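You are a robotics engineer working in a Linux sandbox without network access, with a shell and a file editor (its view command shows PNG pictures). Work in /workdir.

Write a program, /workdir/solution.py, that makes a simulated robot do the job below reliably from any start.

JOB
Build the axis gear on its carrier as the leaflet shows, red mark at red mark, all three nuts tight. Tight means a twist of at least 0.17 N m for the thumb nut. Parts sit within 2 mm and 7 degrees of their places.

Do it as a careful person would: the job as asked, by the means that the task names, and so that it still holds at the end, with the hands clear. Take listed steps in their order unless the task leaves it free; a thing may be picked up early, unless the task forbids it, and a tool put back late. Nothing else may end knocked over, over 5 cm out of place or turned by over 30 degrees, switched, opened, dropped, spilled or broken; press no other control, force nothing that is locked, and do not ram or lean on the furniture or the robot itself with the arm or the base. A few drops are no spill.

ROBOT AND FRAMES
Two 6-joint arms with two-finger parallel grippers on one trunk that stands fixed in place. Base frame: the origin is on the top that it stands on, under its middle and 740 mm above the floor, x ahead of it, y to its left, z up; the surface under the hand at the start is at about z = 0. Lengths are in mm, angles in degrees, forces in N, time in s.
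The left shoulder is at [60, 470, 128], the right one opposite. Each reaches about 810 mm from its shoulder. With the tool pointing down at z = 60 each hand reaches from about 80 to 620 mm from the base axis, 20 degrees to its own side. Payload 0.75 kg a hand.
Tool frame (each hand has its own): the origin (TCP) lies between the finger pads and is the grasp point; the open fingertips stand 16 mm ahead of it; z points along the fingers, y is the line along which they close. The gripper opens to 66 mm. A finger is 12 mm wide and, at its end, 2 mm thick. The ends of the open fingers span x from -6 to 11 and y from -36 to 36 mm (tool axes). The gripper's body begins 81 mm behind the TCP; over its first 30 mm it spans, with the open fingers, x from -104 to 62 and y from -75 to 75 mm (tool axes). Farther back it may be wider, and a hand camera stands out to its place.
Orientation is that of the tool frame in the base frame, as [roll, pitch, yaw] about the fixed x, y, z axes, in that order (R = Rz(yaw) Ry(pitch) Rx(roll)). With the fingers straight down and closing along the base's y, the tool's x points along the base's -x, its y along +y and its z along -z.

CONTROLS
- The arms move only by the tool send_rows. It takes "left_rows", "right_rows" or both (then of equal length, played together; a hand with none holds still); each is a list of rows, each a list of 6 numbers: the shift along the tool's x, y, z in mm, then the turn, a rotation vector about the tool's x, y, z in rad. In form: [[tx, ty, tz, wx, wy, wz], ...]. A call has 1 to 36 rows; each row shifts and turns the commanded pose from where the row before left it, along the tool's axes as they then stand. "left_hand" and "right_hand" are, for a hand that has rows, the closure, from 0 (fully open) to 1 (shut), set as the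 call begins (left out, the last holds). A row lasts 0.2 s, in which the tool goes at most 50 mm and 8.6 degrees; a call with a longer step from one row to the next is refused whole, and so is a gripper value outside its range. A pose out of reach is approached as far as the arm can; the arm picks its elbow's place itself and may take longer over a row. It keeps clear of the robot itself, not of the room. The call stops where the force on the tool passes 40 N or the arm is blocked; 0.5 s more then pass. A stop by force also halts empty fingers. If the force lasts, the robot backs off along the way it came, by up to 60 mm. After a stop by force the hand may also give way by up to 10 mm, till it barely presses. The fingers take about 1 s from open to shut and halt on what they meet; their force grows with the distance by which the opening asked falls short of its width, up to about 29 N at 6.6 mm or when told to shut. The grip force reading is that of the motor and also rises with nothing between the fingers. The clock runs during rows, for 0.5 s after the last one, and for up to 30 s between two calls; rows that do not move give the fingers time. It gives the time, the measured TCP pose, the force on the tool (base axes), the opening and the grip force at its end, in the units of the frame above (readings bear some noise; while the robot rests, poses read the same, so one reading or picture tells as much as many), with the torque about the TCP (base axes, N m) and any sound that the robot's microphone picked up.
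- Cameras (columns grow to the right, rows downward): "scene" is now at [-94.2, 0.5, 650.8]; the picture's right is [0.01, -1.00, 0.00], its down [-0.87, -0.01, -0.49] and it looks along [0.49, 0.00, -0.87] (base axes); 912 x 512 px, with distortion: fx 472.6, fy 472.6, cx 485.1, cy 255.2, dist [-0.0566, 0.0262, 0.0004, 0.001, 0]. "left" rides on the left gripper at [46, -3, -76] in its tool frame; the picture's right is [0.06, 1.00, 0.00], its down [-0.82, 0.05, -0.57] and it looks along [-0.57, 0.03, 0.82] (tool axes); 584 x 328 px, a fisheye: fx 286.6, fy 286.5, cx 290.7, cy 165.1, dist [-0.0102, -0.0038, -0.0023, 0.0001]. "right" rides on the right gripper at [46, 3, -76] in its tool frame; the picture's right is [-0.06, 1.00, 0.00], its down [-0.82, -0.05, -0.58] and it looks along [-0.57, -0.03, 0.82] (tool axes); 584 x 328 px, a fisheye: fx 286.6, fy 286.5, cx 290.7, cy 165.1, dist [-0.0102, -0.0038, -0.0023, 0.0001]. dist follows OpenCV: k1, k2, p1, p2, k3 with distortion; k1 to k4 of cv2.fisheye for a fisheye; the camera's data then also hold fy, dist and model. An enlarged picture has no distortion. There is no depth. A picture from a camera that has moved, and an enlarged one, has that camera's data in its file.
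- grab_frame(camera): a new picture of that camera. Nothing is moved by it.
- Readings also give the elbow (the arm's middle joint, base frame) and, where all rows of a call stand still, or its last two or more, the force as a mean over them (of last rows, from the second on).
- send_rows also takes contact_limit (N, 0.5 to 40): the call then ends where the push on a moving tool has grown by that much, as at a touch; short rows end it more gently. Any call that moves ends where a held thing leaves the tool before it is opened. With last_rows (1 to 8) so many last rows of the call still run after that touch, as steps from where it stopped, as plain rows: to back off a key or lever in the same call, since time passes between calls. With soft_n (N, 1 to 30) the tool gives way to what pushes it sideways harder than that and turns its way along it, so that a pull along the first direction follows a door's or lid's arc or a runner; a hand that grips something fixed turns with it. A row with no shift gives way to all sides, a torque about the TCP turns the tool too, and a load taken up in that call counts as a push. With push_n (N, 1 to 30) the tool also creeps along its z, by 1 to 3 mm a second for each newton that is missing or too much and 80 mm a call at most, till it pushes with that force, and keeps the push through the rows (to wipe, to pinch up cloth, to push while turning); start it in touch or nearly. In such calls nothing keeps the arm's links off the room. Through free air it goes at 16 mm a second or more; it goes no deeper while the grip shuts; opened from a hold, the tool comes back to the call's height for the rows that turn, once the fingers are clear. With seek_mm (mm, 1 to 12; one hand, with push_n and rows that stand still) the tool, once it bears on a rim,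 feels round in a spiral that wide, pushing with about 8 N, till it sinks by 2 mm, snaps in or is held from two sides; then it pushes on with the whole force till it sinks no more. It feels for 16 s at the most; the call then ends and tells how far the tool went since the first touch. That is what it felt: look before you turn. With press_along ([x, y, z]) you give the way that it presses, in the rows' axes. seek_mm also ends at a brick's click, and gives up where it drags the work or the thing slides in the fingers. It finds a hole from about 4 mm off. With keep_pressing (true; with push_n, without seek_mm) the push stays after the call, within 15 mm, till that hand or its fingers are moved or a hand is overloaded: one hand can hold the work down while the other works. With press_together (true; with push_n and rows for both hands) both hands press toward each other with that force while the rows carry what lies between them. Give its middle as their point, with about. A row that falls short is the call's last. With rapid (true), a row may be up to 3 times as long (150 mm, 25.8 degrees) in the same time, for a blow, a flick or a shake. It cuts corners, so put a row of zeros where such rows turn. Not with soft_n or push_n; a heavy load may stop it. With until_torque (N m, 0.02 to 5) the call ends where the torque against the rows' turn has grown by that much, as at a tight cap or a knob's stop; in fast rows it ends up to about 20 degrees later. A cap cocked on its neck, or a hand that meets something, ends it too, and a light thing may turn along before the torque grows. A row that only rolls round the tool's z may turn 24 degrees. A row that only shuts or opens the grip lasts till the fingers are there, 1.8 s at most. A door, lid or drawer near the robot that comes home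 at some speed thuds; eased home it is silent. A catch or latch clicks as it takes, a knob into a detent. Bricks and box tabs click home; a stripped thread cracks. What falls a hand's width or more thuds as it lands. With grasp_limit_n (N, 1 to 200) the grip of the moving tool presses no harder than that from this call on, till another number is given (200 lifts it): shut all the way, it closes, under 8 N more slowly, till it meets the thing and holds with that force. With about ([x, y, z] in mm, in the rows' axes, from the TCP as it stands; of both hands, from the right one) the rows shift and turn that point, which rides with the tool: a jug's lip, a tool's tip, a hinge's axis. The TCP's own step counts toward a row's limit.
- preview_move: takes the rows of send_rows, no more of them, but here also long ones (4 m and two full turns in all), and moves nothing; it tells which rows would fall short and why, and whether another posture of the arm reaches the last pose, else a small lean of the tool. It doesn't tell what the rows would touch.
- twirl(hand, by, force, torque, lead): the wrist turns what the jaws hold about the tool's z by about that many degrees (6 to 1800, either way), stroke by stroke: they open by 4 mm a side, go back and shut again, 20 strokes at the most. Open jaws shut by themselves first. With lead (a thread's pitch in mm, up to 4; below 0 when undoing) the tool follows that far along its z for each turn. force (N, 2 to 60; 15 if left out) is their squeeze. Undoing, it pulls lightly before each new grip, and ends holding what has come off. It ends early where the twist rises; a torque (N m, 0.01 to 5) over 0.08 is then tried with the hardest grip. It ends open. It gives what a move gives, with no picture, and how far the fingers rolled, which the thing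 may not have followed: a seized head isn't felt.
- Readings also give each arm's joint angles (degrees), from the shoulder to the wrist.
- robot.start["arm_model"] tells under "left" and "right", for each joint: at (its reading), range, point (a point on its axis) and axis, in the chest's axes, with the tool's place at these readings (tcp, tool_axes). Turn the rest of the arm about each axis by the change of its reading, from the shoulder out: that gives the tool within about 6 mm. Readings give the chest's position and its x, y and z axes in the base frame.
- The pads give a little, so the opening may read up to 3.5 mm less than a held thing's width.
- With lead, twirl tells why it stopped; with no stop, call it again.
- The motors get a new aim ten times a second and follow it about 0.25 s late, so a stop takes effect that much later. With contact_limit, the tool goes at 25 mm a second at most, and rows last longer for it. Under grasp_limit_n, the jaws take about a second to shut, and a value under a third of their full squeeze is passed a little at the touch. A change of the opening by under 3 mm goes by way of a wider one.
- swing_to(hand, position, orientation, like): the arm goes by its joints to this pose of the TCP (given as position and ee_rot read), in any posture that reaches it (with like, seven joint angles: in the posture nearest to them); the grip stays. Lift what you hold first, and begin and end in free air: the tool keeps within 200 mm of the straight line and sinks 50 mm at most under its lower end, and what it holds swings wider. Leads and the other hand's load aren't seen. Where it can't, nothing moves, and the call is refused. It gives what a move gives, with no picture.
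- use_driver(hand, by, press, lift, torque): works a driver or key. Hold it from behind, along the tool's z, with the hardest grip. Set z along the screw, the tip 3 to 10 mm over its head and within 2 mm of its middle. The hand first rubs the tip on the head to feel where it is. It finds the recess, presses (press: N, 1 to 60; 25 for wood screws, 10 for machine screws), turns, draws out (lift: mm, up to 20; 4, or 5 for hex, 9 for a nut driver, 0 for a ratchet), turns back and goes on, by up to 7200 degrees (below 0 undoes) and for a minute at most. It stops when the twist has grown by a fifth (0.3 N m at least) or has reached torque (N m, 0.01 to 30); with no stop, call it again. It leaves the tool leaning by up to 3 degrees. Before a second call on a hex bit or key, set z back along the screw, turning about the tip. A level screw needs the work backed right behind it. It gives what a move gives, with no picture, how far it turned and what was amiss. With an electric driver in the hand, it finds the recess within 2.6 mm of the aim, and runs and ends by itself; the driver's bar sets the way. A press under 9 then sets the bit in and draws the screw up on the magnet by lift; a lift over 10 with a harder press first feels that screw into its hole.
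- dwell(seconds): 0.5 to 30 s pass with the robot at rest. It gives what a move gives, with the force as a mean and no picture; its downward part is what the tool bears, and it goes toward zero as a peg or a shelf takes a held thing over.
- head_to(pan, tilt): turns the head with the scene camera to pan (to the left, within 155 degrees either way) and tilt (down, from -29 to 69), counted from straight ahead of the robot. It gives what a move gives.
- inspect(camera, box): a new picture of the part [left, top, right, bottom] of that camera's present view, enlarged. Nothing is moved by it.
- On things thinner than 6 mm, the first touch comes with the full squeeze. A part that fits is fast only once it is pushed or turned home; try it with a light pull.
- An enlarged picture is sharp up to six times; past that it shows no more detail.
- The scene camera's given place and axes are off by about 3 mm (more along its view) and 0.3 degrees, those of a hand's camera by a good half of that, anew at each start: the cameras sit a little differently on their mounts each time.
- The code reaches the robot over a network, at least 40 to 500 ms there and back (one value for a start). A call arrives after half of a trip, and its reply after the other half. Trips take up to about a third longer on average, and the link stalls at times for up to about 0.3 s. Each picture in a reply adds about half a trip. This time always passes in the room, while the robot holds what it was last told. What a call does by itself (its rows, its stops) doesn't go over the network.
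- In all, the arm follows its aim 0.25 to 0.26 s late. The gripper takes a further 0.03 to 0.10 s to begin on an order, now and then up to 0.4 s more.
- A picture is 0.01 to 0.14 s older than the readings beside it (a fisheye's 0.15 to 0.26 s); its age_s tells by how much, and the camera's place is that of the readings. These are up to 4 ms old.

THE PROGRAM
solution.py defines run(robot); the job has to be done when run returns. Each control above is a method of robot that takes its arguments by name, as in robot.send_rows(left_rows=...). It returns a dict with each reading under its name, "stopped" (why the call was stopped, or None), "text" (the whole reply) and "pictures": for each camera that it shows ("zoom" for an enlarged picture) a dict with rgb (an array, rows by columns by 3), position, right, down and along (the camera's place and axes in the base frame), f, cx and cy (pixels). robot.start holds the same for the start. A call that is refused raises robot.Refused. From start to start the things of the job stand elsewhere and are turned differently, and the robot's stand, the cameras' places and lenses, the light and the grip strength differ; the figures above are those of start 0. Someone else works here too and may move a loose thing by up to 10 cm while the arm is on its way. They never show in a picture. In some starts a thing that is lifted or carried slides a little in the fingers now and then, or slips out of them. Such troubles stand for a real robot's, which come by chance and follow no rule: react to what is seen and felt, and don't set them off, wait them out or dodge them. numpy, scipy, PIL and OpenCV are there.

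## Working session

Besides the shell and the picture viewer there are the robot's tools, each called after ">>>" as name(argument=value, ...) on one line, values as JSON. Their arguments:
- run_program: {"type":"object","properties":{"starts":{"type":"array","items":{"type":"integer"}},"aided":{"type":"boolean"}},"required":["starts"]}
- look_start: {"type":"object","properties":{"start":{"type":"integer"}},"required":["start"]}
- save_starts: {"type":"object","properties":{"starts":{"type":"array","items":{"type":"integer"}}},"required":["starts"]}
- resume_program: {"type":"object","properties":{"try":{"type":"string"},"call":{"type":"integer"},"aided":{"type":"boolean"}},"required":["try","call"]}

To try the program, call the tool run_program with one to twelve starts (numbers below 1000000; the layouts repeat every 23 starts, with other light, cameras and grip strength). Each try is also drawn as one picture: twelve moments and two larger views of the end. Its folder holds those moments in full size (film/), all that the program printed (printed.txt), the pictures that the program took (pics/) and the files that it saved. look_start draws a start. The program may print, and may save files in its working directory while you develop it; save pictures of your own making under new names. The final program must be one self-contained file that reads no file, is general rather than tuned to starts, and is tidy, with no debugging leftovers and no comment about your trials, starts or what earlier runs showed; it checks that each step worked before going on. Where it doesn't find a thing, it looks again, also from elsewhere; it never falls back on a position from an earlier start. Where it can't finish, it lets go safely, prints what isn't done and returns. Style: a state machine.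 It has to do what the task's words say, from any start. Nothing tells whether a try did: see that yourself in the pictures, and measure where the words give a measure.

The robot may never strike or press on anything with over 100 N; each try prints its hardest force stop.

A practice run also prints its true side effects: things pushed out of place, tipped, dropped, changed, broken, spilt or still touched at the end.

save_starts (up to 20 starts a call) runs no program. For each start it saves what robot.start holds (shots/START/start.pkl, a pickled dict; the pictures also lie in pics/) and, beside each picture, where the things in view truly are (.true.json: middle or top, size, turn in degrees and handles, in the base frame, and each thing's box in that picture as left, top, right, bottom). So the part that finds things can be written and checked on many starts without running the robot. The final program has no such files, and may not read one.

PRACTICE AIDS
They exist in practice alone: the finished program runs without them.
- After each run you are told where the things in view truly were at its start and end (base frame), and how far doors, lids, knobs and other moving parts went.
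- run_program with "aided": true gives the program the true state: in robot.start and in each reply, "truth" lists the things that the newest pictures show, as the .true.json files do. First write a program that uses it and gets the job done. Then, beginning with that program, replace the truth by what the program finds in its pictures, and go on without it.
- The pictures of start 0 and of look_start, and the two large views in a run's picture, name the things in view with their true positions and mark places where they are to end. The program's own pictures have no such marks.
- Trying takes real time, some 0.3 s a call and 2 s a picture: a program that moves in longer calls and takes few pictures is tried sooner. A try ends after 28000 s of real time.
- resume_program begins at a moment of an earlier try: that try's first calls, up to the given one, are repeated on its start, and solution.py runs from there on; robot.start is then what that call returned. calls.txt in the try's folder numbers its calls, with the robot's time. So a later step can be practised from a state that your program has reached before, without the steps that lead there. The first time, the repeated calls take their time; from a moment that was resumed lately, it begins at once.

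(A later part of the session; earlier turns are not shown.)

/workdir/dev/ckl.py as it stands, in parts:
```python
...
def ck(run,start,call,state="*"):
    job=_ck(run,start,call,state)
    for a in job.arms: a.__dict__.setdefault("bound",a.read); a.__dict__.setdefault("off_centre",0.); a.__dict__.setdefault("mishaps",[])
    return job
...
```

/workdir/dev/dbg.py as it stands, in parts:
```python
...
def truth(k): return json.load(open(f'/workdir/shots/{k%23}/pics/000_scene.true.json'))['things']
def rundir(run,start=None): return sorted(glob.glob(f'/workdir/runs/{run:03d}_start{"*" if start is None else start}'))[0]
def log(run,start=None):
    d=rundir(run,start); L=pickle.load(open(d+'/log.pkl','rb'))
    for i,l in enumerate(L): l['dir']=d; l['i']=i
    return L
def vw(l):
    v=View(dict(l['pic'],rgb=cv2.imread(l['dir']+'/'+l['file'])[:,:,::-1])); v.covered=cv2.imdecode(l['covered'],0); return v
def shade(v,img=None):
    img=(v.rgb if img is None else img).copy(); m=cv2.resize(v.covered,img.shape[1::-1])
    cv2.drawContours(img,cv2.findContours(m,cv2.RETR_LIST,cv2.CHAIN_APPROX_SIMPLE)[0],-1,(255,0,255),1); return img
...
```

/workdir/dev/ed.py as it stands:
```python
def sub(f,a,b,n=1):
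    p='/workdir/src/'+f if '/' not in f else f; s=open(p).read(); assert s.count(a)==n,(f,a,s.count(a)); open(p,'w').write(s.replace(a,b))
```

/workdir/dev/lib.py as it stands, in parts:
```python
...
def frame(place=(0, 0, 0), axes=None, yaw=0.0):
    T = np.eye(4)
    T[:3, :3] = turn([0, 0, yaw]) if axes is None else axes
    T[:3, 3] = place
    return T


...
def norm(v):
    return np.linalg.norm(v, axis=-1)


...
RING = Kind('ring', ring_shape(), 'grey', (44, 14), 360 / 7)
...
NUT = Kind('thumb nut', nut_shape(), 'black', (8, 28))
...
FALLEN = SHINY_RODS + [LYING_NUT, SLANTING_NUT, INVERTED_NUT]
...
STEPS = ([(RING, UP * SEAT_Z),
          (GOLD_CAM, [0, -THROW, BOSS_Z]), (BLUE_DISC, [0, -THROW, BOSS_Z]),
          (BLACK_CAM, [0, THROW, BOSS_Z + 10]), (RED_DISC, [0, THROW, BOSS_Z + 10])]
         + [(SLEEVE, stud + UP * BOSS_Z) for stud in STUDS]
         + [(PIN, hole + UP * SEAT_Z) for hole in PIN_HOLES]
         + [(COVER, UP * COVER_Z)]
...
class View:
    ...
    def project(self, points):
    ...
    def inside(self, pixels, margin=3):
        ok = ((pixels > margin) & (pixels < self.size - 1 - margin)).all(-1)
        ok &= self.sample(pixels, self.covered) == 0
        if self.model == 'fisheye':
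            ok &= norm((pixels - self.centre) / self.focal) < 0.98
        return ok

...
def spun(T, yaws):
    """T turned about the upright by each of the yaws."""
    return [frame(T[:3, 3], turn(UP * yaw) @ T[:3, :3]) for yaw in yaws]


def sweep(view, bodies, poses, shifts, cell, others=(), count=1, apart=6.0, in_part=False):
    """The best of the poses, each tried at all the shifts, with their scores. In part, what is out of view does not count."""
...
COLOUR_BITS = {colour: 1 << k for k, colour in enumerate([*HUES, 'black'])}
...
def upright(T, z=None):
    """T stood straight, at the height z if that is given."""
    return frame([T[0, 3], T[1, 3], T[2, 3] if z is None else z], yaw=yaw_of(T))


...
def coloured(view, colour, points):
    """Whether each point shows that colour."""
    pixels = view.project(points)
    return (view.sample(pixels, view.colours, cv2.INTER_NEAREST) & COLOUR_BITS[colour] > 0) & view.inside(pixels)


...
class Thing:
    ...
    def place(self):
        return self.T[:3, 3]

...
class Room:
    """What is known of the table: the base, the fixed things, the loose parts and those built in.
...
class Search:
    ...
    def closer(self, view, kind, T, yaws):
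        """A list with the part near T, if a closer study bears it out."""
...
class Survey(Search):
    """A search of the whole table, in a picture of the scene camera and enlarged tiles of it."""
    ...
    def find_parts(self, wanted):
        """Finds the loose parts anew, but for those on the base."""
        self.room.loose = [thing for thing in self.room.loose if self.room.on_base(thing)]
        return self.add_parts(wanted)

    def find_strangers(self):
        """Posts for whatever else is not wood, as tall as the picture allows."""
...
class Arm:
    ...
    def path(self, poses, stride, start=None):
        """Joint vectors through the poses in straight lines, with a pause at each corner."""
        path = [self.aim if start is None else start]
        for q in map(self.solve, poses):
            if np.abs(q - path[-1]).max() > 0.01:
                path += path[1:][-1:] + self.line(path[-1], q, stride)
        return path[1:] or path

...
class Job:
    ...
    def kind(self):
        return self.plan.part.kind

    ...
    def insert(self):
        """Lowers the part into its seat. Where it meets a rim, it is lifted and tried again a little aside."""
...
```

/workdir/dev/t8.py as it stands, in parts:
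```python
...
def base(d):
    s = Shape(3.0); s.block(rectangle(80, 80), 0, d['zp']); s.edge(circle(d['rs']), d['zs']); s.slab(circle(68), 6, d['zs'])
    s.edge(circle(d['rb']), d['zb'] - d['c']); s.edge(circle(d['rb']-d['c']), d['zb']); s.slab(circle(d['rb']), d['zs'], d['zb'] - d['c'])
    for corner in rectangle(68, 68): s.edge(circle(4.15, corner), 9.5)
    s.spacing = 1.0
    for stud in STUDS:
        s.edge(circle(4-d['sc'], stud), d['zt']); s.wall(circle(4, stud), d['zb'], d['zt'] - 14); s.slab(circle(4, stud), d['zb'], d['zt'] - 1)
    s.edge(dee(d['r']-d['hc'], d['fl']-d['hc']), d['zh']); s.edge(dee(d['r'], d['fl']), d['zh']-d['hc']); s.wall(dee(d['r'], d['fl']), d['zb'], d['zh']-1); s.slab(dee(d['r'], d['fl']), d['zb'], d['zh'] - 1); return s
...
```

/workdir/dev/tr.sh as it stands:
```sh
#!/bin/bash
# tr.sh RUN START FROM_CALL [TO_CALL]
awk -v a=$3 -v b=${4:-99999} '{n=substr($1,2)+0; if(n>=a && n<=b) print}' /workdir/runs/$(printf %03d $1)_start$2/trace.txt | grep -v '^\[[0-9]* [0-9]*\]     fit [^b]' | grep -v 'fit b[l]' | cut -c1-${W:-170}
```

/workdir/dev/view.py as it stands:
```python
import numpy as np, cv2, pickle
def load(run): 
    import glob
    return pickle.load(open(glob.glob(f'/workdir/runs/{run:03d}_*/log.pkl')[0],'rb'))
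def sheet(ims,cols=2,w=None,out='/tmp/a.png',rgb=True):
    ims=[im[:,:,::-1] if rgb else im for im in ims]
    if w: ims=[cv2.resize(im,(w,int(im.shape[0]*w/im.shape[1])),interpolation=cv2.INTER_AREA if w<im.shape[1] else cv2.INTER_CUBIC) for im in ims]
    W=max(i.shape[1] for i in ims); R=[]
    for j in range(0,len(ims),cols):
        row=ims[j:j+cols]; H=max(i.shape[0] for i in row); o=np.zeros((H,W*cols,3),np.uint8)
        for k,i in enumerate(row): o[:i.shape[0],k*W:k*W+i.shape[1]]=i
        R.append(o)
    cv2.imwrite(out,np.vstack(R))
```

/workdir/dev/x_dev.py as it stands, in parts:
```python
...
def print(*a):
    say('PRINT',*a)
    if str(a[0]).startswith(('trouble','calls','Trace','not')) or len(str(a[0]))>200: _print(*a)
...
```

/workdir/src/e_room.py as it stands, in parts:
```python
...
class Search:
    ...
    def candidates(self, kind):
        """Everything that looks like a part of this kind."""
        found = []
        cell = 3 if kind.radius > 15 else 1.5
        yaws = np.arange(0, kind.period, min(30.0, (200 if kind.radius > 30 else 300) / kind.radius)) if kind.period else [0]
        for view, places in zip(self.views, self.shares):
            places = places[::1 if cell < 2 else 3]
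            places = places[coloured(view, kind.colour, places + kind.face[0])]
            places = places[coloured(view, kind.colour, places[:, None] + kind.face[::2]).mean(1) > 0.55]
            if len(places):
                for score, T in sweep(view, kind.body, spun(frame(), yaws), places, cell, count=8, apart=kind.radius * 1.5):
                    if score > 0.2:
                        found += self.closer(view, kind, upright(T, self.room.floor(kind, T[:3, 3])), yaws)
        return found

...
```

```bash
cd /workdir/dev; cat x_dev.py mk.py build.py x_exp5.py t20.py ckl.py dbg.py; ls ../runs | tail -30
```

```text
# ---- dev harness: logs, checkpoints
import pickle,time,os,sys,json,traceback,zlib,io
np.set_printoptions(suppress=True,linewidth=200,precision=2)
LOG=[]; OUT=open('trace.txt','w'); CTX={}
_print=print
def print(*a):
    say('PRINT',*a)
    if str(a[0]).startswith(('trouble','calls','Trace','not')) or len(str(a[0]))>200: _print(*a)
def say(*a): _print('[%d %.0f]'%(CTX['robot'].n,CTX['robot'].t),*a,file=OUT,flush=True)
class Spy:
    def __init__(s,r,n): s.r=r; s.n=n; s.start=r.start; s.Refused=r.Refused; s.t=0
    def __getattr__(s,k):
        def f(**a):
            s.n+=1; rep=getattr(s.r,k)(**a); s.t=rep.get('t',s.t) or s.t
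            odd=[x for x in a if x in('push_n','seek_mm','contact_limit')]
            if k not in('dwell','send_rows','inspect','grab_frame','swing_to','head_to') or rep['stopped'] or odd or any(w in rep['text'] for w in('ound','short','reach')): say('  TEXT',k,rep['stopped'],'|',brief(rep['text']))
            return rep
        return f
def brief(t): return ' / '.join(l for l in t.splitlines() if not l.startswith(('t:','left_','right_','chest','head pan')))[:600]
def keep(tag,view,**k):
    os.makedirs('v',exist_ok=True); name='v/%04d_%s.jpg'%(len(LOG),tag.replace(' ','_')); cv2.imwrite(name,view.rgb[:,:,::-1],[cv2.IMWRITE_JPEG_QUALITY,97,cv2.IMWRITE_JPEG_SAMPLING_FACTOR,cv2.IMWRITE_JPEG_SAMPLING_FACTOR_444])
    view.entry=dict(tag=tag,file=name,call=CTX['robot'].n,fits=[],covered=cv2.imencode('.png',view.covered)[1],pic=dict(f=view.focal[0],fy=view.focal[1],cx=view.centre[0],cy=view.centre[1],model=view.model,dist=view.dist,position=view.T[:3,3],right=view.T[:3,0],down=view.T[:3,1],along=view.T[:3,2]),**k)
    LOG.append(view.entry)
KINDS={k.name:k for k in list(globals().values()) if isinstance(k,Kind)}; SHN={id(k.shape):n for n,k in KINDS.items()}
def wrapm(cls,name,after):
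    old=getattr(cls,name)
    def new(self,*a,**k):
        r=old(self,*a,**k); after(self,r,*a,**k); return r
    new.__name__=name; setattr(cls,name,new)
def _look(self,v,*a,**k): keep(CTX.get('state','')+'_'+CTX.get('kind',''),v,tool=self.pose,q=self.q,width=self.width,side=self.side); say('  look',len(LOG)-1)
wrapm(Arm,'look',_look)
def _fit(self,r,views,bodies,start,spread,others=(),*a,**k):
    e=getattr(views[0],'entry',None)
    if e is not None:
        e['fits'].append(dict(bodies=[(SHN.get(id(s)),T) for s,T in bodies],others=[(SHN.get(id(s)),T) for s,T in others],start=start,T=self.T,share=self.share,spread=spread))
        if not CTX.get('mute'): say('    fit',SHN.get(id(bodies[0][0])),'share %.2f n %d'%(self.share,self.count),step_between(start,self.T))
wrapm(Fit,'__init__',_fit)
def _miss(self,r,p): say('  miss',r,'dq',self.q-self.aim,'F',np.array(self.reply[self.side+'_contact_force']))
wrapm(Arm,'miss',_miss)
wrapm(Arm,'grip',lambda self,r,o,**k:say('  grip',o,'->',self.width,self.reply[self.side+'_grip_force']))
class P(pickle.Pickler):
    def persistent_id(s,o): return 'robot' if isinstance(o,Spy) else ('kind',o.name) if isinstance(o,Kind) else None
    def reducer_override(s,o):
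        if type(o).__name__ in CLASSES and not isinstance(o,type): return (dict,([('__cls__',type(o).__name__)],),None,None,iter(o.__dict__.items()))
        return NotImplemented
def _fs(self,T): say('  SEAT',self.kind.name,step_between(self.plan.goal,T[0]) if T else None)
wrapm(Job,'find_at_seat',_fs)
def _sv(self,r,room,whole,tiles):
    for v in [whole]+tiles: keep('survey',v)
wrapm(Survey,'__init__',_sv)
wrapm(Survey,'find_parts',lambda self,r,w:say('  FOUND',' | '.join('%s %.0f %.0f %.0f s%.2f'%(t.kind.name,*t.place,t.score) for t in self.room.loose),'|| rest',' '.join('%s %.2f'%(t.kind.name,t.score) for t in sorted(r,key=lambda t:-t.score) if not any(map(t.clashes,self.room.loose)))[:150]))
CLASSES=('Job','Arm','Room','Thing','Plan','Grip')
def revive(o,memo):
    if id(o) in memo: return memo[id(o)]
    if isinstance(o,dict) and '__cls__' in o:
        x=memo[id(o)]=object.__new__(globals()[o['__cls__']]); x.__dict__.update({k:revive(v,memo) for k,v in o.items() if k!='__cls__'}); return x
    if type(o) is list: x=memo[id(o)]=[]; x.extend(revive(v,memo) for v in o); return x
    if type(o) is tuple: return tuple(revive(v,memo) for v in o)
    return o
def load_job(path,spy):
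    class U(pickle.Unpickler):
        def persistent_load(s,p): return spy if p=='robot' else KINDS[p[1]]
    raw=U(io.BytesIO(zlib.decompress(open(path,'rb').read()))).load(); d=dict(raw); d['job']=revive(raw['job'],{}); return d
def checkpoint(job,name):
    os.makedirs('ck',exist_ok=True)
    for a in job.arms:
        a.reply={k:v for k,v in a.reply.items() if k!='pictures'}; a.lens=dict(a.lens,rgb=np.zeros_like(a.lens['rgb']))
    b=io.BytesIO(); P(b).dump(dict(job=job,state=name,n=job.robot.n)); open('ck/%04d_%s.pkl'%(job.robot.n,name),'wb').write(zlib.compress(b.getvalue(),1))
def enter(job,name):
    CTX['state']=name; CTX['kind']=job.steps[0][0].name if job.steps else ''
    p=job.plan
    say('==',name,CTX['kind'],*( (p.arm.side,'lean',p.grip.lean,'cost %.1f'%p.cost,'relay %s'%p.rest.place if p.rest else '',p.part.kind.name,p.part.place) if name=='approach' else ()))
    checkpoint(job,name); pickle.dump(LOG,open('log.pkl','wb'))
    if CTX.get('stop') and CTX['stop'](job,name): raise SystemExit
def instrument(names):
    for n in names:
        def mk(n,old):
            def new(self,*a): enter(self,n); return old(self,*a)
            new.__name__=n; return new
        setattr(Job,n,mk(n,getattr(Job,n)))
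import inspect as _i
instrument(STATES)
def run(robot):
    spy=CTX['robot']=Spy(robot,0); CTX['stop']=globals().get('STOP'); t0=time.time()
    try:
        if RESUME:
            d=load_job(RESUME,spy); job=d['job']; spy.n=d['n']; state=getattr(job,globals().get('AT') or d['state'])
            for k,v in Job.__dict__.get('DEFAULTS',{}).items(): job.__dict__.setdefault(k,v)
            if 'PATCH' in globals(): PATCH(job)
        else:
            job=Job(spy); state=job.begin
            if 'PATCH0' in globals(): PATCH0(job)
        job.run(state)
    except SystemExit: pass
    except Exception: say(traceback.format_exc()); print(traceback.format_exc()[-400:])
    pickle.dump(LOG,open('log.pkl','wb')); print('calls',spy.n,'real %.0f s'%(time.time()-t0),'left',len(job.steps))

_bf=best_fit
def best_fit(view,kind,poses,*a):
    CTX['mute']=1; f=_bf(view,kind,poses,*a); CTX['mute']=0; e=getattr(view,'entry',None)
    if e is not None:
        F=e['fits'][-8:]; n=[x for x in F if x['bodies'][0][0]==kind.name and x['T'] is not f.T]; e['fits']=[x for x in e['fits'] if not any(x is y for y in n)]; e['fits'][-1]['start']=poses[0]
        say('    best',kind.name,'share %.2f n %d'%(f.share,f.count),step_between(poses[0],f.T),'rivals',' '.join('%.2f@%.0f'%(x['share'],norm(x['T'][:3,3]-f.T[:3,3])) for x in n if norm(x['T'][:3,3]-f.T[:3,3])>.7))
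    return f

_follow=Arm.follow
def follow(arm,path,*a,**k):
    ok=_follow(arm,path,*a,**k)
    if CTX.get('state') in('tighten','screw'): say('   ','turn' if arm.closure==1 else 'back','pos',arm.pose[:3,3],'d',arm.pose[:3,3]-arm.pose_at(path[-1])[:3,3],'q6 %.1f/%.1f'%(arm.q[5],path[-1][5]),'w',arm.width,'Fz',arm.push,'Tz',arm.reply[arm.side+'_torque'][2])
    return ok
Arm.follow=follow
wrapm(Job,'over_the_stud',lambda self,r:say('  STUD',r,(inv(self.seen)@self.arm.pose@self.held)[:3,3]-self.steps[0][1]))
_rel=Job.release
def release(self):
    if self.kind is NUT: say('TWISTS',np.array(self.twists))
    return _rel(self)
Job.release=release
"""python mk.py [RUN[_START] CALL] [--stop EXPR] [--at STATE] [--x file]: dev build, optionally resuming a checkpoint"""
import sys,glob,re,argparse,build
ap=argparse.ArgumentParser(); ap.add_argument('run',nargs='?'); ap.add_argument('call',nargs='?',type=int); ap.add_argument('--stop'); ap.add_argument('--at'); ap.add_argument('--x'); a=ap.parse_args()
s=build.source(); open('/workdir/dev/lib.py','w').write(s)
job=s[s.index('    # states'):]; job=job[:job.index('\ndef run(')] if '\ndef run(' in job else job
states=sorted(set(re.findall(r'def (\w+)\(self\):',job))&set(re.findall(r'self\.(\w+)\b(?![(.\[])',s)+['begin']))
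ck=None
if a.run:
    r=a.run.split('_'); d=sorted(glob.glob('/workdir/runs/%03d_start%s'%(int(r[0]),r[1] if len(r)>1 else '*')))[0]
    ck=sorted(glob.glob(d+'/ck/%04d_*.pkl'%a.call),key=lambda f:__import__('os').path.getmtime(f))[0]; print(ck)
s+='\n\nSTATES=%r\nRESUME=%r\nAT=%r\n'%(states,ck,a.at)+('STOP=lambda job,name: %s\n'%a.stop if a.stop else '')
if a.x: s+=open('/workdir/dev/'+a.x).read()
s+=open('/workdir/dev/x_dev.py').read()
open('/workdir/solution.py','w').write(s); compile(s,'s','exec'); print(states)
import glob,sys
def source(): return '\n\n'.join(open(f).read() for f in sorted(glob.glob('/workdir/src/*.py')))
if __name__=='__main__':
    s=source(); open('/workdir/dev/lib.py','w').write(s)
    for f in sys.argv[1:]: s+='\n\n'+open('/workdir/dev/'+f).read()
    open('/workdir/solution.py','w').write(s); compile(s,'s','exec'); print(len(s.splitlines()),'lines')
import os
START=int(os.getcwd().split('start')[-1])
DROPS={125:(PIN,NUT),126:(PIN,SLEEVE),130:(PIN,NUT),133:(PIN,COVER),135:(NUT,PIN),136:(PIN,SLEEVE)}
BLIND={135:COVER,136:NUT,133:BLACK_CAM}
def PATCH0(job):
    old=Job.bring; done=set()
    def bring(self):
        if self.kind in DROPS.get(START,()) and self.kind not in done:
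            done.add(self.kind); arm=self.arm; T=reachable_height(arm,arm.pose_at(arm.aim),arm.pose[2,3]+64); T=clear_of_pole(T)
            arm.go(arm.path([reachable_height(arm,arm.pose_at(arm.aim),T[2,3]),T],20.0)); arm.open_to(40); d=unit((self.room.base.place-T[:3,3])*[1,1,0])
            arm.follow(arm.path([frame(d*25)@T],12.0)); arm.grip(0); say('dropped',self.kind.name); raise Trouble('injected drop')
        return old(self)
    bring.__name__='bring'; Job.bring=bring
    if START in BLIND:
        fp=Survey.find_parts
        def find_parts(s,w):
            r=fp(s,w); k=BLIND[START]; mine=[t for t in s.room.loose if t.kind is k and not s.room.on_base(t)]
            if mine: t=min(mine,key=lambda t:t.place[1]); s.room.loose.remove(t); say('blinded',k.name,t.place)
            return r
        Survey.find_parts=find_parts
from dbg import *
import sys,time,os
def pics(run,start,first):
    d=rundir(run,start); out=[]
    for k in range(first,first+13):
        f=glob.glob(d+'/pics/%03d_*.png'%k)[0]; j=json.load(open(f[:-3]+'json')); j['rgb']=cv2.imread(f)[:,:,::-1]; out.append(View(j))
    return out
def rep(room,found): print('  ',' | '.join('%s %.0f %.0f s%.2f'%(t.kind.name,*t.place[:2],t.score) for t in room.loose if t.kind in FALLEN or t.kind is NUT or t.score<.6),'n',len(room.loose),'|| rest',' '.join('%s %.0f %.0f %.2f'%(t.kind.name,*t.place[:2],t.score) for t in sorted(found,key=lambda t:-t.score) if not any(map(t.clashes,room.loose)))[:200])
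W=[k for k,_ in STEPS]
for a in sys.argv[1:]:
    room=Room(); t=time.time()
    if a=='x': V=pics(15,4,128)
    elif a[0]=='d': V=[vw(l) for l in log(15,int(a[1:])) if l['tag'].startswith('after')][:13]
    else: V=[View(p) for p in pickle.load(open(f'/workdir/runs/009_start{a}/pics.pkl','rb'))]
    S=Survey(room,V[0],V[1:]); f=S.find_parts(W); S.find_strangers(); print(a,'%.0fs'%(time.time()-t)); rep(room,f)
    pickle.dump(([(t.kind.name,t.T) for t in [room.base]],[(t.kind.name,t.T) for t in room.fixtures],[(t.kind.name,t.T) for t in room.loose],room.strangers),open(f'/tmp/room_{a}.pkl','wb'))
"""offline loader of checkpoints: from ckl import *; job=ck(run,start,call)"""
import glob,io,zlib,pickle,build
open('/workdir/dev/lib.py','w').write(build.source())
from dbg import *
class FakeRobot:
    Refused=KeyError; n=0
def _revive(o,memo):
    if id(o) in memo: return memo[id(o)]
    if isinstance(o,dict) and '__cls__' in o:
        x=memo[id(o)]=object.__new__(getattr(lib,o['__cls__'])); x.__dict__.update({k:_revive(v,memo) for k,v in o.items() if k!='__cls__'}); return x
    if type(o) is list: x=memo[id(o)]=[]; x.extend(_revive(v,memo) for v in o); return x
    if type(o) is tuple: return tuple(_revive(v,memo) for v in o)
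    return o
def ck(run,start,call,state="*"):
    job=_ck(run,start,call,state)
    for a in job.arms: a.__dict__.setdefault("bound",a.read); a.__dict__.setdefault("off_centre",0.); a.__dict__.setdefault("mishaps",[])
    return job
def _ck(run,start,call,state):
    f=sorted(glob.glob(rundir(run,start)+'/ck/%04d_%s.pkl'%(call,state)))[0]
    class U(pickle.Unpickler):
        def persistent_load(s,p): return FakeRobot() if p=='robot' else KN[p[1]]
    raw=U(io.BytesIO(zlib.decompress(open(f,'rb').read()))).load(); return _revive(dict(raw)['job'],{})
import pickle,glob,json,numpy as np,cv2
from view import sheet,load
import lib; from lib import *
np.set_printoptions(suppress=True,linewidth=200,precision=2)
def draw(view, bodies, T, others=(), zoom=1, img=None, colour=(0, 255, 0),gamma=1):
    if img is None:
        img = cv2.resize(view.rgb, None, fx=zoom, fy=zoom, interpolation=cv2.INTER_CUBIC)
        if gamma!=1: img=((img/255.)**gamma*255).astype(np.uint8)
    p, _ = view.visible_edges(bodies, T, others)
    for u in (view.project(carry(T, p)) + 0.5) * zoom - 0.5:
        cv2.circle(img, tuple(np.round(u * 16).astype(int)), 12, colour, -1, cv2.LINE_AA, 4)
    return img
def truth(k): return json.load(open(f'/workdir/shots/{k%23}/pics/000_scene.true.json'))['things']
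def rundir(run,start=None): return sorted(glob.glob(f'/workdir/runs/{run:03d}_start{"*" if start is None else start}'))[0]
def log(run,start=None):
    d=rundir(run,start); L=pickle.load(open(d+'/log.pkl','rb'))
    for i,l in enumerate(L): l['dir']=d; l['i']=i
    return L
def vw(l):
    v=View(dict(l['pic'],rgb=cv2.imread(l['dir']+'/'+l['file'])[:,:,::-1])); v.covered=cv2.imdecode(l['covered'],0); return v
def shade(v,img=None):
    img=(v.rgb if img is None else img).copy(); m=cv2.resize(v.covered,img.shape[1::-1])
    cv2.drawContours(img,cv2.findContours(m,cv2.RETR_LIST,cv2.CHAIN_APPROX_SIMPLE)[0],-1,(255,0,255),1); return img
def scatter(x,y,c,title,yr=None,w=330,h=280):
    im=np.full((h,w,3),255,np.uint8); x=np.array(x,float); y=np.array(y,float); x0,x1=x.min(),x.max()+1e-9; y0,y1=yr or (y.min(),y.max())
    P=lambda a,b:(int(35+(a-x0)/(x1-x0)*(w-45)),int(h-20-(b-y0)/(y1-y0)*(h-40)))
    for g in np.linspace(y0,y1,11): cv2.line(im,P(x0,g),P(x1,g),(215,)*3); cv2.putText(im,'%.1f'%g,(0,P(0,g)[1]+4),0,.38,(0,0,0))
    for a,b,k in zip(x,y,c): cv2.circle(im,P(a,b),2,k,-1)
    cv2.putText(im,'%s  x %.2f..%.2f'%(title,x0,x1),(35,12),0,.42,(0,0,0)); return im
KN={x.name:x for x in vars(lib).values() if isinstance(x,Kind)}
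def named(L): return [(KN[n].shape,T) for n,T in L if n]
def show(run,start,ids,cols=3,w=500,fits=True,gamma=1):
    L=log(run,start); ims=[]
    for i in ids:
        v=vw(L[i]); img=shade(v); img=((img/255.)**gamma*255).astype(np.uint8)
        for f,c in zip(L[i]['fits'][-3:] if fits else [],[(0,255,0),(255,255,0),(0,255,255)]): img=draw(v,named(f['bodies']),f['T'],named(f['others']),img=img,colour=c)
        cv2.putText(img,'%d %s'%(i,L[i]['tag']),(5,20),0,.7,(255,255,255),2); ims.append(img)
    sheet(ims,cols,w)
def show2(items,cols=3,w=560,gamma=.8,last=2,start=False):
    ims=[]
    for run,st,ids in items:
        L=log(run,st)
        for i in ids:
            v=vw(L[i]); img=shade(v); img=((img/255.)**gamma*255).astype(np.uint8)
            for f in L[i]['fits'][-last:] if last else []:
                base=f['bodies'][0][0]=='base'; img=draw(v,named(f['bodies']),f['T'],named(f['others']),img=img,colour=(0,255,255) if base else (0,255,0))
                if start and not base: img=draw(v,named(f['bodies']),f['start'],named(f['others']),img=img,colour=(255,0,0))
            cv2.putText(img,'%d/%d %s'%(st,i,L[i]['tag']),(5,20),0,.7,(255,255,255),2); ims.append(img)
    sheet(ims,cols,w)
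024_start117
024_start120
024_start122
024_start125
024_start128
024_start135
025_start139
025_start141
025_start142
025_start144
025_start148
025_start153
025_start158
025_start159
026_start100
026_start111
026_start120
026_start125
026_start128
026_start129
026_start142
026_start144
027_start160
027_start162
027_start164
027_start166
027_start168
027_start170
027_start172
027_start174
```

```bash
cd /workdir/dev; cat > t66.py <<'E'
from ckl import *
import sys,time
def rep(room,found): print('  ',' | '.join('%s %.0f %.0f s%.2f'%(t.kind.name,*t.place[:2],t.score) for t in room.loose if t.kind in FALLEN or t.kind is NUT or t.score<.6),'n',len(room.loose),'|| rest',' '.join('%s %.0f %.0f %.2f'%(t.kind.name,*t.place[:2],t.score) for t in sorted(found,key=lambda t:-t.score) if not any(map(t.clashes,room.loose)))[:200])
for st in map(int,sys.argv[1:]):
    L=log(27,st); ids=[l['i'] for l in L if l['tag']=='survey'][::13]
    cks=sorted(glob.glob(rundir(27,st)+'/ck/*_survey.pkl'))
    for i,c in zip(ids,cks):
        job=ck(27,st,int(c.split('/')[-1][:4]),'survey'); room=job.room
        V=[vw(l) for l in L[i:i+13]]
        for v in V:
            v.covered[:]=0
            if room.camera_error is not None: v.T=room.camera_error@v.T
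        t=time.time(); S=Survey(room,V[0],V[1:]); f=S.find_parts([k for k,_ in job.steps]); S.find_strangers(); print(st,i,'want',len(job.steps),'%.0fs'%(time.time()-t)); rep(room,f)
    sheet([shade(V[0]),shade(V[2]),shade(V[3]),shade(V[1])],2,800)
E
python t66.py 160 168
```

```text
160 0 want 19 19s
   thumb nut 364 -412 s0.79 | thumb nut 135 -181 s0.78 | thumb nut 370 -278 s0.76 n 19 || rest 
160 93 want 8 12s
   thumb nut 364 -412 s0.79 | thumb nut 135 -181 s0.78 | thumb nut 370 -278 s0.77 | lying pin 122 -97 s0.53 n 8 || rest 
168 0 want 19 18s
   thumb nut 138 -182 s0.81 | thumb nut 325 -347 s0.79 | thumb nut 469 -218 s0.78 n 18 || rest pin 231 0 0.48
168 84 want 9 11s
   thumb nut 138 -182 s0.81 | thumb nut 325 -347 s0.79 | thumb nut 469 -218 s0.78 | lying pin 122 51 s0.53 n 9 || rest lying pin 327 18 0.45
168 113 want 5 11s
   thumb nut 138 -182 s0.81 | thumb nut 325 -347 s0.80 | thumb nut 469 -218 s0.78 | lying pin 122 51 s0.53 n 5 || rest lying pin 327 17 0.42
168 126 want 5 12s
   thumb nut 138 -182 s0.81 | thumb nut 325 -347 s0.79 | thumb nut 469 -218 s0.79 | lying pin 122 51 s0.53 n 5 || rest lying pin 327 17 0.42
168 139 want 5 12s
   thumb nut 138 -182 s0.81 | thumb nut 325 -347 s0.79 | thumb nut 469 -218 s0.79 | lying pin 122 51 s0.53 n 5 || rest lying pin 327 18 0.45
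168 152 want 5 11s
   thumb nut 138 -182 s0.81 | thumb nut 325 -347 s0.80 | thumb nut 469 -218 s0.78 | lying pin 122 51 s0.53 n 5 || rest lying pin 327 18 0.45
```

View /tmp/a.png

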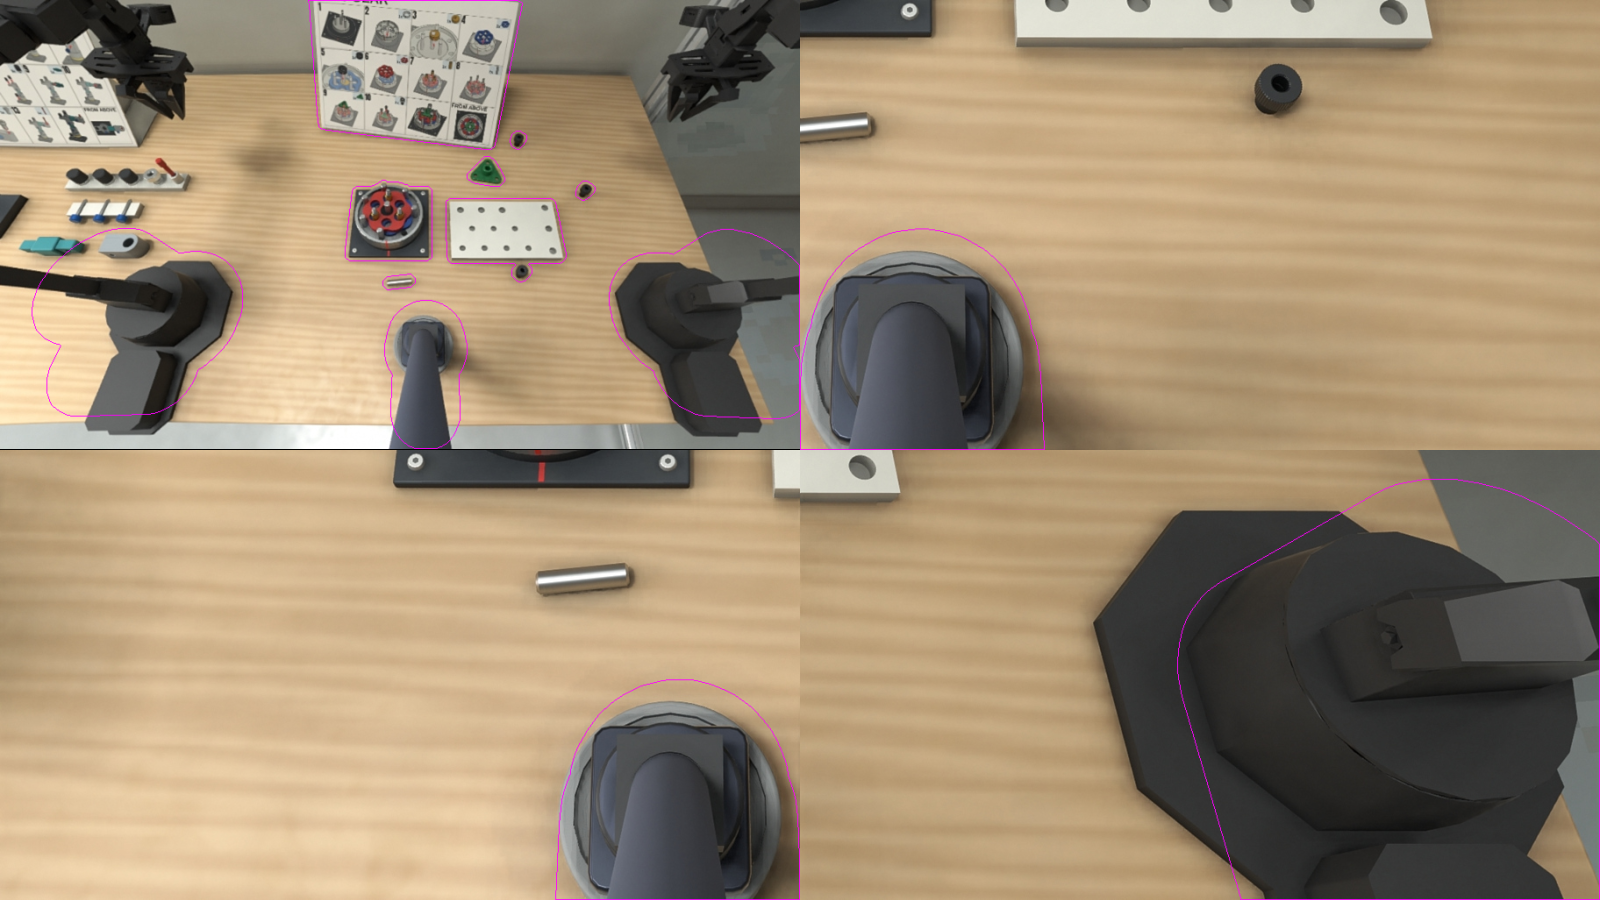

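```bash
cd /workdir/dev; grep -m1 FOUND ../runs/027_start168/trace.txt; cat > /tmp/t.py <<'E'
import sys; sys.path.insert(0,'/workdir/dev')
from ckl import *
st=168
L=log(27,st); V=[vw(l) for l in L[:13]]
for v in V: v.covered[:]=0
room=Room(); S=Survey(room,V[0],V[1:]); f=S.find_parts([k for k,_ in STEPS]); S.find_strangers()
print(' | '.join('%s %.0f %.0f %.0f s%.2f'%(t.kind.name,*t.place,t.score) for t in room.loose))
print(room.base.place)
for t in truth(st): print(t.get('name'),t.get('middle') or t.get('top'))
sheet([shade(V[0])],1,1400)
E
python /tmp/t.py
```

```text
[19 9]   FOUND blue disc 211 490 0 s0.94 | red disc 375 341 0 s0.93 | black cam 289 244 0 s0.86 | cover 382 -138 0 s0.83 | gold cam 417 454 0 s0.82 | sleeve 462 -260 0 s0.81 | thumb nut 138 -182 0 s0.81 | thumb nut 325 -347 0 s0.79 | thumb nut 469 -218 0 s0.79 | sleeve 142 -76 0 s0.76 | sleeve 135 42 0 s0.75 | pin 374 -57 0 s0.75 | pin 374 -9 0 s0.75 | pin 90 -271 0 s0.74 | pin 361 49 0 s0.72 | pin 79 20 0 s0.67 | pin 81 -17 0 s0.67 | pin 132 -36 0 s0.66 || rest pin 0.48
blue disc 211 490 0 s0.94 | red disc 375 341 0 s0.93 | black cam 289 244 0 s0.86 | cover 382 -138 0 s0.83 | gold cam 417 454 0 s0.82 | sleeve 462 -260 0 s0.81 | thumb nut 138 -182 0 s0.81 | thumb nut 325 -347 0 s0.79 | thumb nut 469 -218 0 s0.78 | sleeve 142 -76 0 s0.76 | pin 374 -57 0 s0.75 | sleeve 135 42 0 s0.75 | pin 374 -9 0 s0.75 | pin 90 -270 0 s0.74 | pin 361 49 0 s0.72 | pin 79 20 0 s0.67 | pin 81 -17 0 s0.67 | pin 132 -36 0 s0.66
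[254.2   74.38   0.  ]
pin ring None
gold cam None
blue disc None
black cam None
red disc None
ring pin None
ring pin None
ring pin None
ring pin None
ring pin None
ring pin None
ring pin None
roller sleeve None
roller sleeve None
roller sleeve None
carrier cover None
```

View /tmp/a.png

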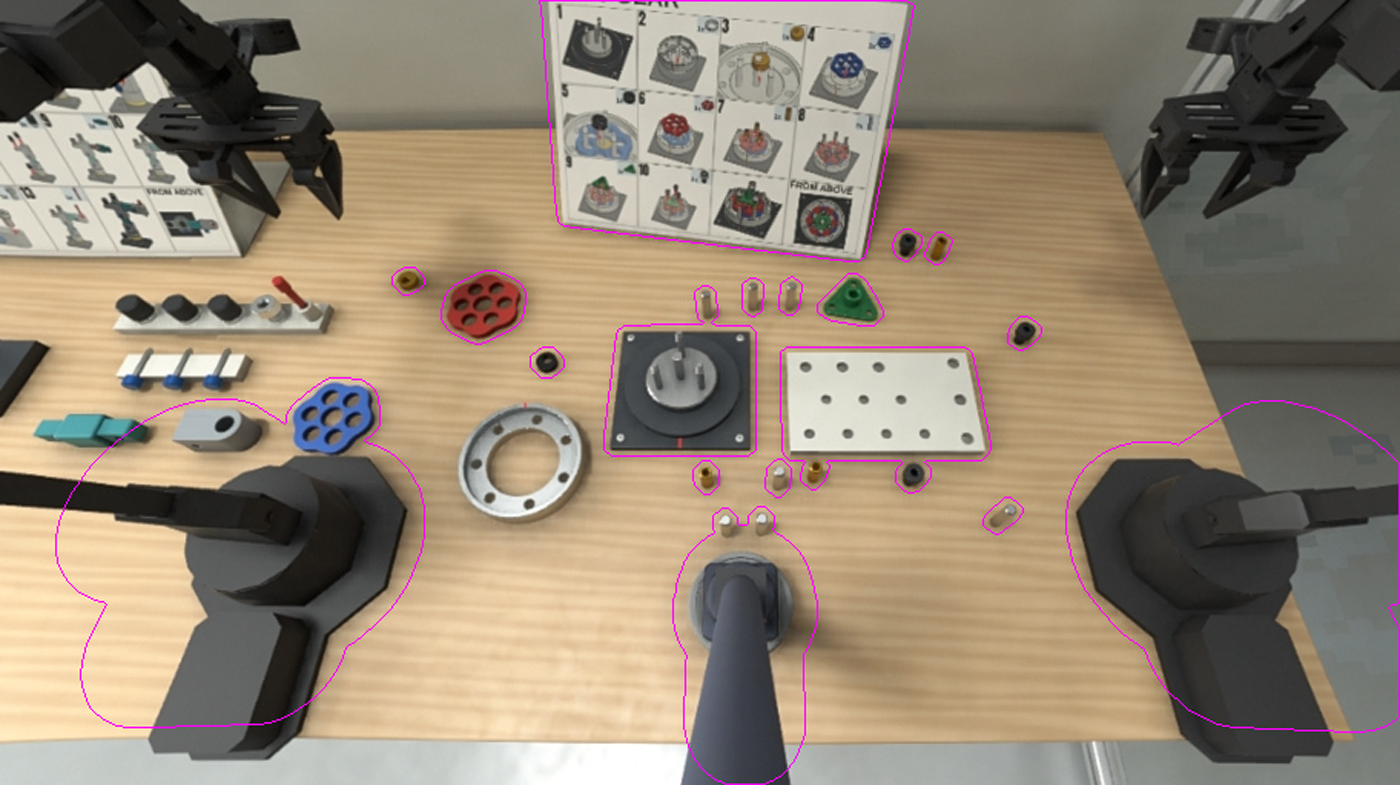

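```bash
cd /workdir/dev; head -60 ../runs/027_start168/trace.txt | cut -c1-200; python -c "
from dbg import *
print(truth(168)[0])"
```

```text
[0 0] == begin ring
[5 8] == survey ring
[19 9]     fit gold cam share 0.71 n 384 [-0.11 -0.22 -0.02  0.   -0.01  0.31]
[19 9]     fit blue disc share 0.84 n 466 [-0.14  0.18 -0.05 -0.01 -0.01  1.41]
[19 9]     fit black cam share 0.25 n 486 [ 0.63  0.68 -0.02  0.   -0.    0.29]
[19 9]     fit black cam share 0.29 n 708 [-0.9  -0.73  0.01 -0.    0.    2.55]
[19 9]     fit black cam share 0.76 n 392 [-0.03 -0.22 -0.02 -0.01 -0.01  4.42]
[19 9]     fit black cam share 0.26 n 706 [-0.12 -0.87  0.   -0.01  0.   -6.84]
[19 9]     fit red disc share 0.78 n 1702 [-0.27  0.37  0.    0.04 -0.04 -0.07]
[19 9]     fit sleeve share 0.73 n 571 [-0.14 -0.08  0.   -0.   -0.   -0.  ]
[19 9]     fit sleeve share 0.27 n 293 [-0.12  0.25 -0.   -0.   -0.   -0.  ]
[19 9]     fit sleeve share 0.67 n 712 [-0.26 -0.55  0.    0.01  0.    0.  ]
[19 9]     fit sleeve share 0.65 n 566 [ 0.43 -0.41 -0.01 -0.    0.01 -0.  ]
[19 9]     fit sleeve share 0.23 n 568 [-0.71  0.28 -0.01 -0.   -0.    0.  ]
[19 9]     fit pin share 0.79 n 440 [-0.09 -0.12  0.01  0.02 -0.01  0.  ]
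[19 9]     fit pin share 0.80 n 522 [ 0.32 -0.54  0.01  0.03  0.01  0.  ]
[19 9]     fit pin share 0.79 n 440 [ 0.4  -0.11  0.01  0.02 -0.01  0.  ]
[19 9]     fit pin share 0.80 n 438 [-0.05 -0.58  0.01  0.03  0.01  0.  ]
[19 9]     fit pin share 0.39 n 438 [-0.04  0.06 -0.   -0.04  0.01 -0.  ]
[19 9]     fit pin share 0.47 n 438 [ 0.6   0.33  0.01 -0.04  0.02 -0.  ]
[19 9]     fit pin share 0.37 n 438 [-0.16  0.51  0.   -0.01  0.01 -0.  ]
[19 9]     fit pin share 0.81 n 438 [ 0.37 -0.4   0.    0.03  0.01  0.  ]
[19 9]     fit pin share 0.46 n 436 [-1.38 -0.76  0.01 -0.03 -0.02  0.  ]
[19 9]     fit pin share 0.47 n 438 [ 0.18 -0.01  0.    0.02  0.01  0.  ]
[19 9]     fit pin share 0.37 n 436 [ 0.56  0.33 -0.   -0.02 -0.02 -0.  ]
[19 9]     fit pin share 0.40 n 438 [ 0.63  0.14 -0.    0.    0.    0.  ]
[19 9]     fit pin share 0.36 n 431 [ 1.07  0.4  -0.    0.04  0.02  0.  ]
[19 9]     fit pin share 0.47 n 438 [ 0.16  0.11 -0.    0.05  0.02  0.  ]
[19 9]     fit pin share 0.34 n 220 [-0.36 -0.7  -0.01 -0.   -0.01 -0.  ]
[19 9]     fit pin share 0.79 n 880 [-0.5   0.19  0.01  0.05  0.02  0.  ]
[19 9]     fit pin share 0.78 n 880 [-0.19  0.21  0.    0.04  0.02  0.  ]
[19 9]     fit pin share 0.35 n 440 [ 0.4   0.19  0.01 -0.03  0.    0.  ]
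[19 9]     fit pin share 0.33 n 440 [-0.81  0.12 -0.   -0.02 -0.    0.  ]
[19 9]     fit pin share 0.34 n 440 [-0.25 -0.03  0.   -0.03 -0.    0.  ]
[19 9]     fit pin share 0.77 n 876 [-0.42  0.17 -0.    0.05  0.02 -0.  ]
[19 9]     fit pin share 0.27 n 440 [0.47 0.17 0.01 0.02 0.01 0.  ]
[19 9]     fit pin share 0.30 n 440 [-0.07  0.08 -0.    0.01  0.   -0.  ]
[19 9]     fit pin share 0.30 n 440 [-0.5  -0.36 -0.   -0.02  0.    0.  ]
[19 9]     fit pin share 0.29 n 440 [ 0.86 -0.11  0.01 -0.04  0.   -0.  ]
[19 9]     fit pin share 0.29 n 440 [-1.37 -0.16 -0.01 -0.02 -0.   -0.  ]
[19 9]     fit pin share 0.29 n 440 [-1.63 -0.04 -0.01 -0.01  0.   -0.  ]
[19 9]     fit cover share 0.69 n 918 [ 0.12  0.09 -0.01 -0.01 -0.02  1.48]
[19 9]     fit cover share 0.69 n 918 [-0.51 -0.23 -0.01 -0.01 -0.02  1.48]
[19 9]     fit thumb nut share 0.68 n 317 [ 0.34 -0.47 -0.02  0.   -0.01 -0.  ]
[19 9]     fit thumb nut share 0.63 n 545 [-0.53  0.3  -0.06  0.   -0.01  0.  ]
[19 9]     fit thumb nut share 0.26 n 672 [-0.27  0.18 -0.01 -0.   -0.    0.  ]
[19 9]     fit thumb nut share 0.30 n 394 [ 0.   -0.02  0.    0.01  0.    0.  ]
[19 9]     fit thumb nut share 0.24 n 388 [-0.39 -0.31  0.   -0.   -0.    0.  ]
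[19 9]     fit thumb nut share 0.63 n 404 [ 0.3  -0.19 -0.04 -0.   -0.01  0.  ]
[19 9]     fit lying sleeve share 0.34 n 483 [-0.15  0.27 -0.   -0.   -0.   -3.26]
[19 9]     fit lying sleeve share 0.20 n 752 [-0.88 -0.11 -0.   -0.    0.    5.59]
[19 9]     fit lying pin share 0.34 n 472 [-0.83 -0.45  0.01  0.   -0.    2.05]
[19 9]     fit lying pin share 0.27 n 474 [ 0.23 -0.12 -0.01 -0.   -0.    2.87]
[19 9]     fit lying pin share 0.26 n 233 [-0.1  -0.13 -0.    0.   -0.   -0.07]
[19 9]     fit lying pin share 0.29 n 232 [ 0.54  0.16  0.01 -0.    0.   -0.41]
[19 9]     fit lying pin share 0.29 n 472 [ 0.05 -0.39 -0.01  0.    0.   -0.35]
[19 9]     fit lying pin share 0.38 n 476 [-0.11 -0.47  0.    0.    0.    0.05]
[19 9]     fit lying pin share 0.34 n 662 [ 0.07 -0.03  0.   -0.    0.01  3.92]
[19 9]     fit lying pin share 0.40 n 423 [ 0.73 -0.44  0.   -0.    0.01  3.74]
[19 9]     fit lying pin share 0.35 n 476 [ 0.64  0.16  0.   -0.    0.   -0.17]
{'name': 'pin ring', 'centre': [156.0, 244.0, 13.0], 'size': [136.0, 136.0, 25.0], 'yaw': 94.0, 'tilt': 0, 'foot_top_z': [0.0, 25.0], 'box': [363, 230, 436, 299]}
```

```bash
cd /workdir/dev; W=170 ./tr.sh 27 168 19 70 | grep -v ' fit ' | head -30; cat > /tmp/t.py <<'E'
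import sys; sys.path.insert(0,'/workdir/dev')
from ckl import *
st=168
L=log(27,st); V=[vw(l) for l in L[:13]]
for v in V: v.covered[:]=0
room=Room(); S=Survey(room,V[0],V[1:])
P=np.array([156,244,0.]); kind=RING; ims=[]
for k,(view,places) in enumerate(zip(S.views,S.shares)):
    near=places[norm(places-P)<4]
    if len(near):
        print(k,len(near),coloured(view,'grey',near+kind.face[0]).mean(),coloured(view,'grey',near[:,None]+kind.face[::2]).mean(1).max(), view.inside(view.project(P+kind.face)))
        pl=places[::3]; pl = pl[coloured(view, kind.colour, pl + kind.face[0])]; pl = pl[coloured(view, kind.colour, pl[:, None] + kind.face[::2]).mean(1) > 0.55]; print(len(pl))
        yaws = np.arange(0, kind.period, min(30.0, (200 if kind.radius > 30 else 300) / kind.radius))
        if len(pl):
          for score, T in sweep(view, kind.body, spun(frame(), yaws), pl, 3, count=8, apart=kind.radius * 1.5): print(score,T[:3,3],S.closer(view,kind,upright(T,0),yaws))
        ims+=[shade(view),np.dstack([(view.colours&COLOUR_BITS['grey']>0).astype(np.uint8)*255]*3)]
sheet(ims,2,700)
E
python /tmp/t.py
```

```text
[19 9]   FOUND blue disc 211 490 0 s0.94 | red disc 375 341 0 s0.93 | black cam 289 244 0 s0.86 | cover 382 -138 0 s0.83 | gold cam 417 454 0 s0.82 | sleeve 462 -260 0 s0
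[19 9] == calibrate ring
[22 51]   look 13
[25 56]   look 14
[28 59]   look 15
[31 63]   look 16
[35 70]   look 17
[38 75]   look 18
[41 79]   look 19
[44 83]   look 20
[44 83] == search ring
[47 88]   look 21
[50 91]   look 22
[53 95]   look 23
[56 99]   look 24
[56 99] == choose ring
[56 99] == approach ring left lean 0 cost 8.1  ring [155.23 248.23   0.  ]
[59 104]   look 25
[59 104]     best ring share 0.53 n 542 [-0.27 -0.59 -0.81  0.    0.04  0.48] rivals 
[59 104] == grasp ring
[60 108]   miss [0.31 0.05 2.52] dq [ 0.06 -0.59 -0.14 -0.2   0.59  0.47] F [ 2.  -0.8  2.2]
[61 111]   miss [ 1.07 -1.17 -0.81] dq [-0.01  0.37 -0.11 -0.22 -0.38  0.34] F [ 1.2 -1.   2.6]
[62 112]   grip 0 -> 25.1 23.4
[62 112] == bring ring
[65 120]   look 26
[65 120]     best ring share 0.53 n 448 [ 1.34  1.65  0.18 -0.53  0.36 -1.54] rivals 
[65 120] == insert ring
[66 123]   miss [ 0.17  0.15 -5.24] dq [-0.05  0.39  0.38  0.   -0.69  0.19] F [ 1.1 -1.8 -0.5]
[67 126]   miss [ 0.69 -0.53 -0.97] dq [-0.01  0.34 -0.37 -0.05  0.18 -0.14] F [ 0.5 -1.7 -2. ]
[69 128]   look 27
2 22 0.0 0.8333333333333334 [False  True  True  True  True  True  True  True  True  True  True False]
5
0.2241625356887244 [140.23 268.91   0.  ] []
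```

View /tmp/a.png

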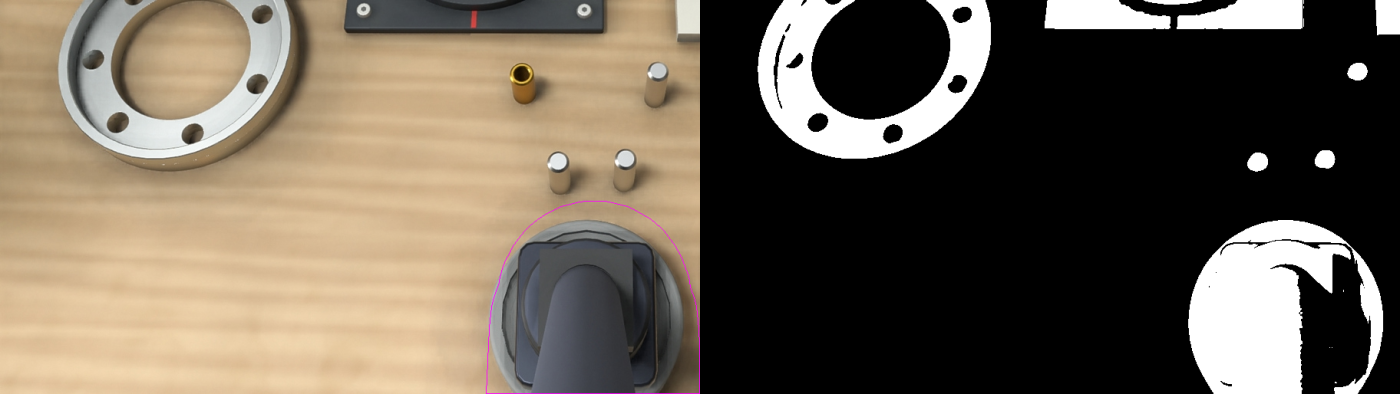

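```bash
cd /workdir/dev; python - <<'E'
from ed import sub
sub('e_room.py',"places = places[coloured(view, kind.colour, places + kind.face[0])]","places = places[coloured(view, kind.colour, places[:, None] + kind.face[::6]).any(1)]")
E
cat > t67.py <<'E'
from ckl import *
import sys,time
for a in sys.argv[1:]:
  for d in sorted(glob.glob('/workdir/runs/%03d_start*'%int(a))):
    st=int(d.split('start')[-1]); L=log(int(a),st); V=[vw(l) for l in L[:13]]
    for v in V: v.covered[:]=0
    room=Room(); t=time.time(); S=Survey(room,V[0],V[1:]); f=S.find_parts([k for k,_ in STEPS]); S.find_strangers()
    print(a,st,'%.0fs'%(time.time()-t),'n',len(room.loose),' | '.join('%s %.0f %.0f s%.2f'%(t.kind.name,*t.place[:2],t.score) for t in room.loose if t.kind in FALLEN or t.score<.6),'|| rest',' '.join('%s %.0f %.0f %.2f'%(t.kind.name,*t.place[:2],t.score) for t in sorted(f,key=lambda t:-t.score) if not any(map(t.clashes,room.loose)))[:200],flush=True)
E
(python t67.py 27 > /tmp/o1 &  python t67.py 25 > /tmp/o2; wait); cat /tmp/o1 /tmp/o2
```

```text
27 160 27s n 19  || rest 
27 162 25s n 19  || rest 
27 164 24s n 19  || rest 
27 166 23s n 19  || rest lying pin 20 381 0.53
27 168 24s n 19  || rest pin 231 0 0.48
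27 170 22s n 19  || rest 
27 172 23s n 19  || rest 
27 174 32s n 19  || rest lying thumb nut 422 519 0.43 lying thumb nut 419 575 0.42
25 139 28s n 19  || rest 
25 141 25s n 19  || rest lying pin 105 -387 0.53 lying pin 424 559 0.40
25 142 26s n 19  || rest pin 238 -6 0.51 pin 229 -6 0.45
25 144 27s n 19 pin 138 -98 s0.56 || rest 
25 148 24s n 19  || rest 
25 153 24s n 19 pin 322 -338 s0.57 || rest 
25 158 25s n 19  || rest 
25 159 27s n 19 pin 466 -83 s0.57 || rest 
```

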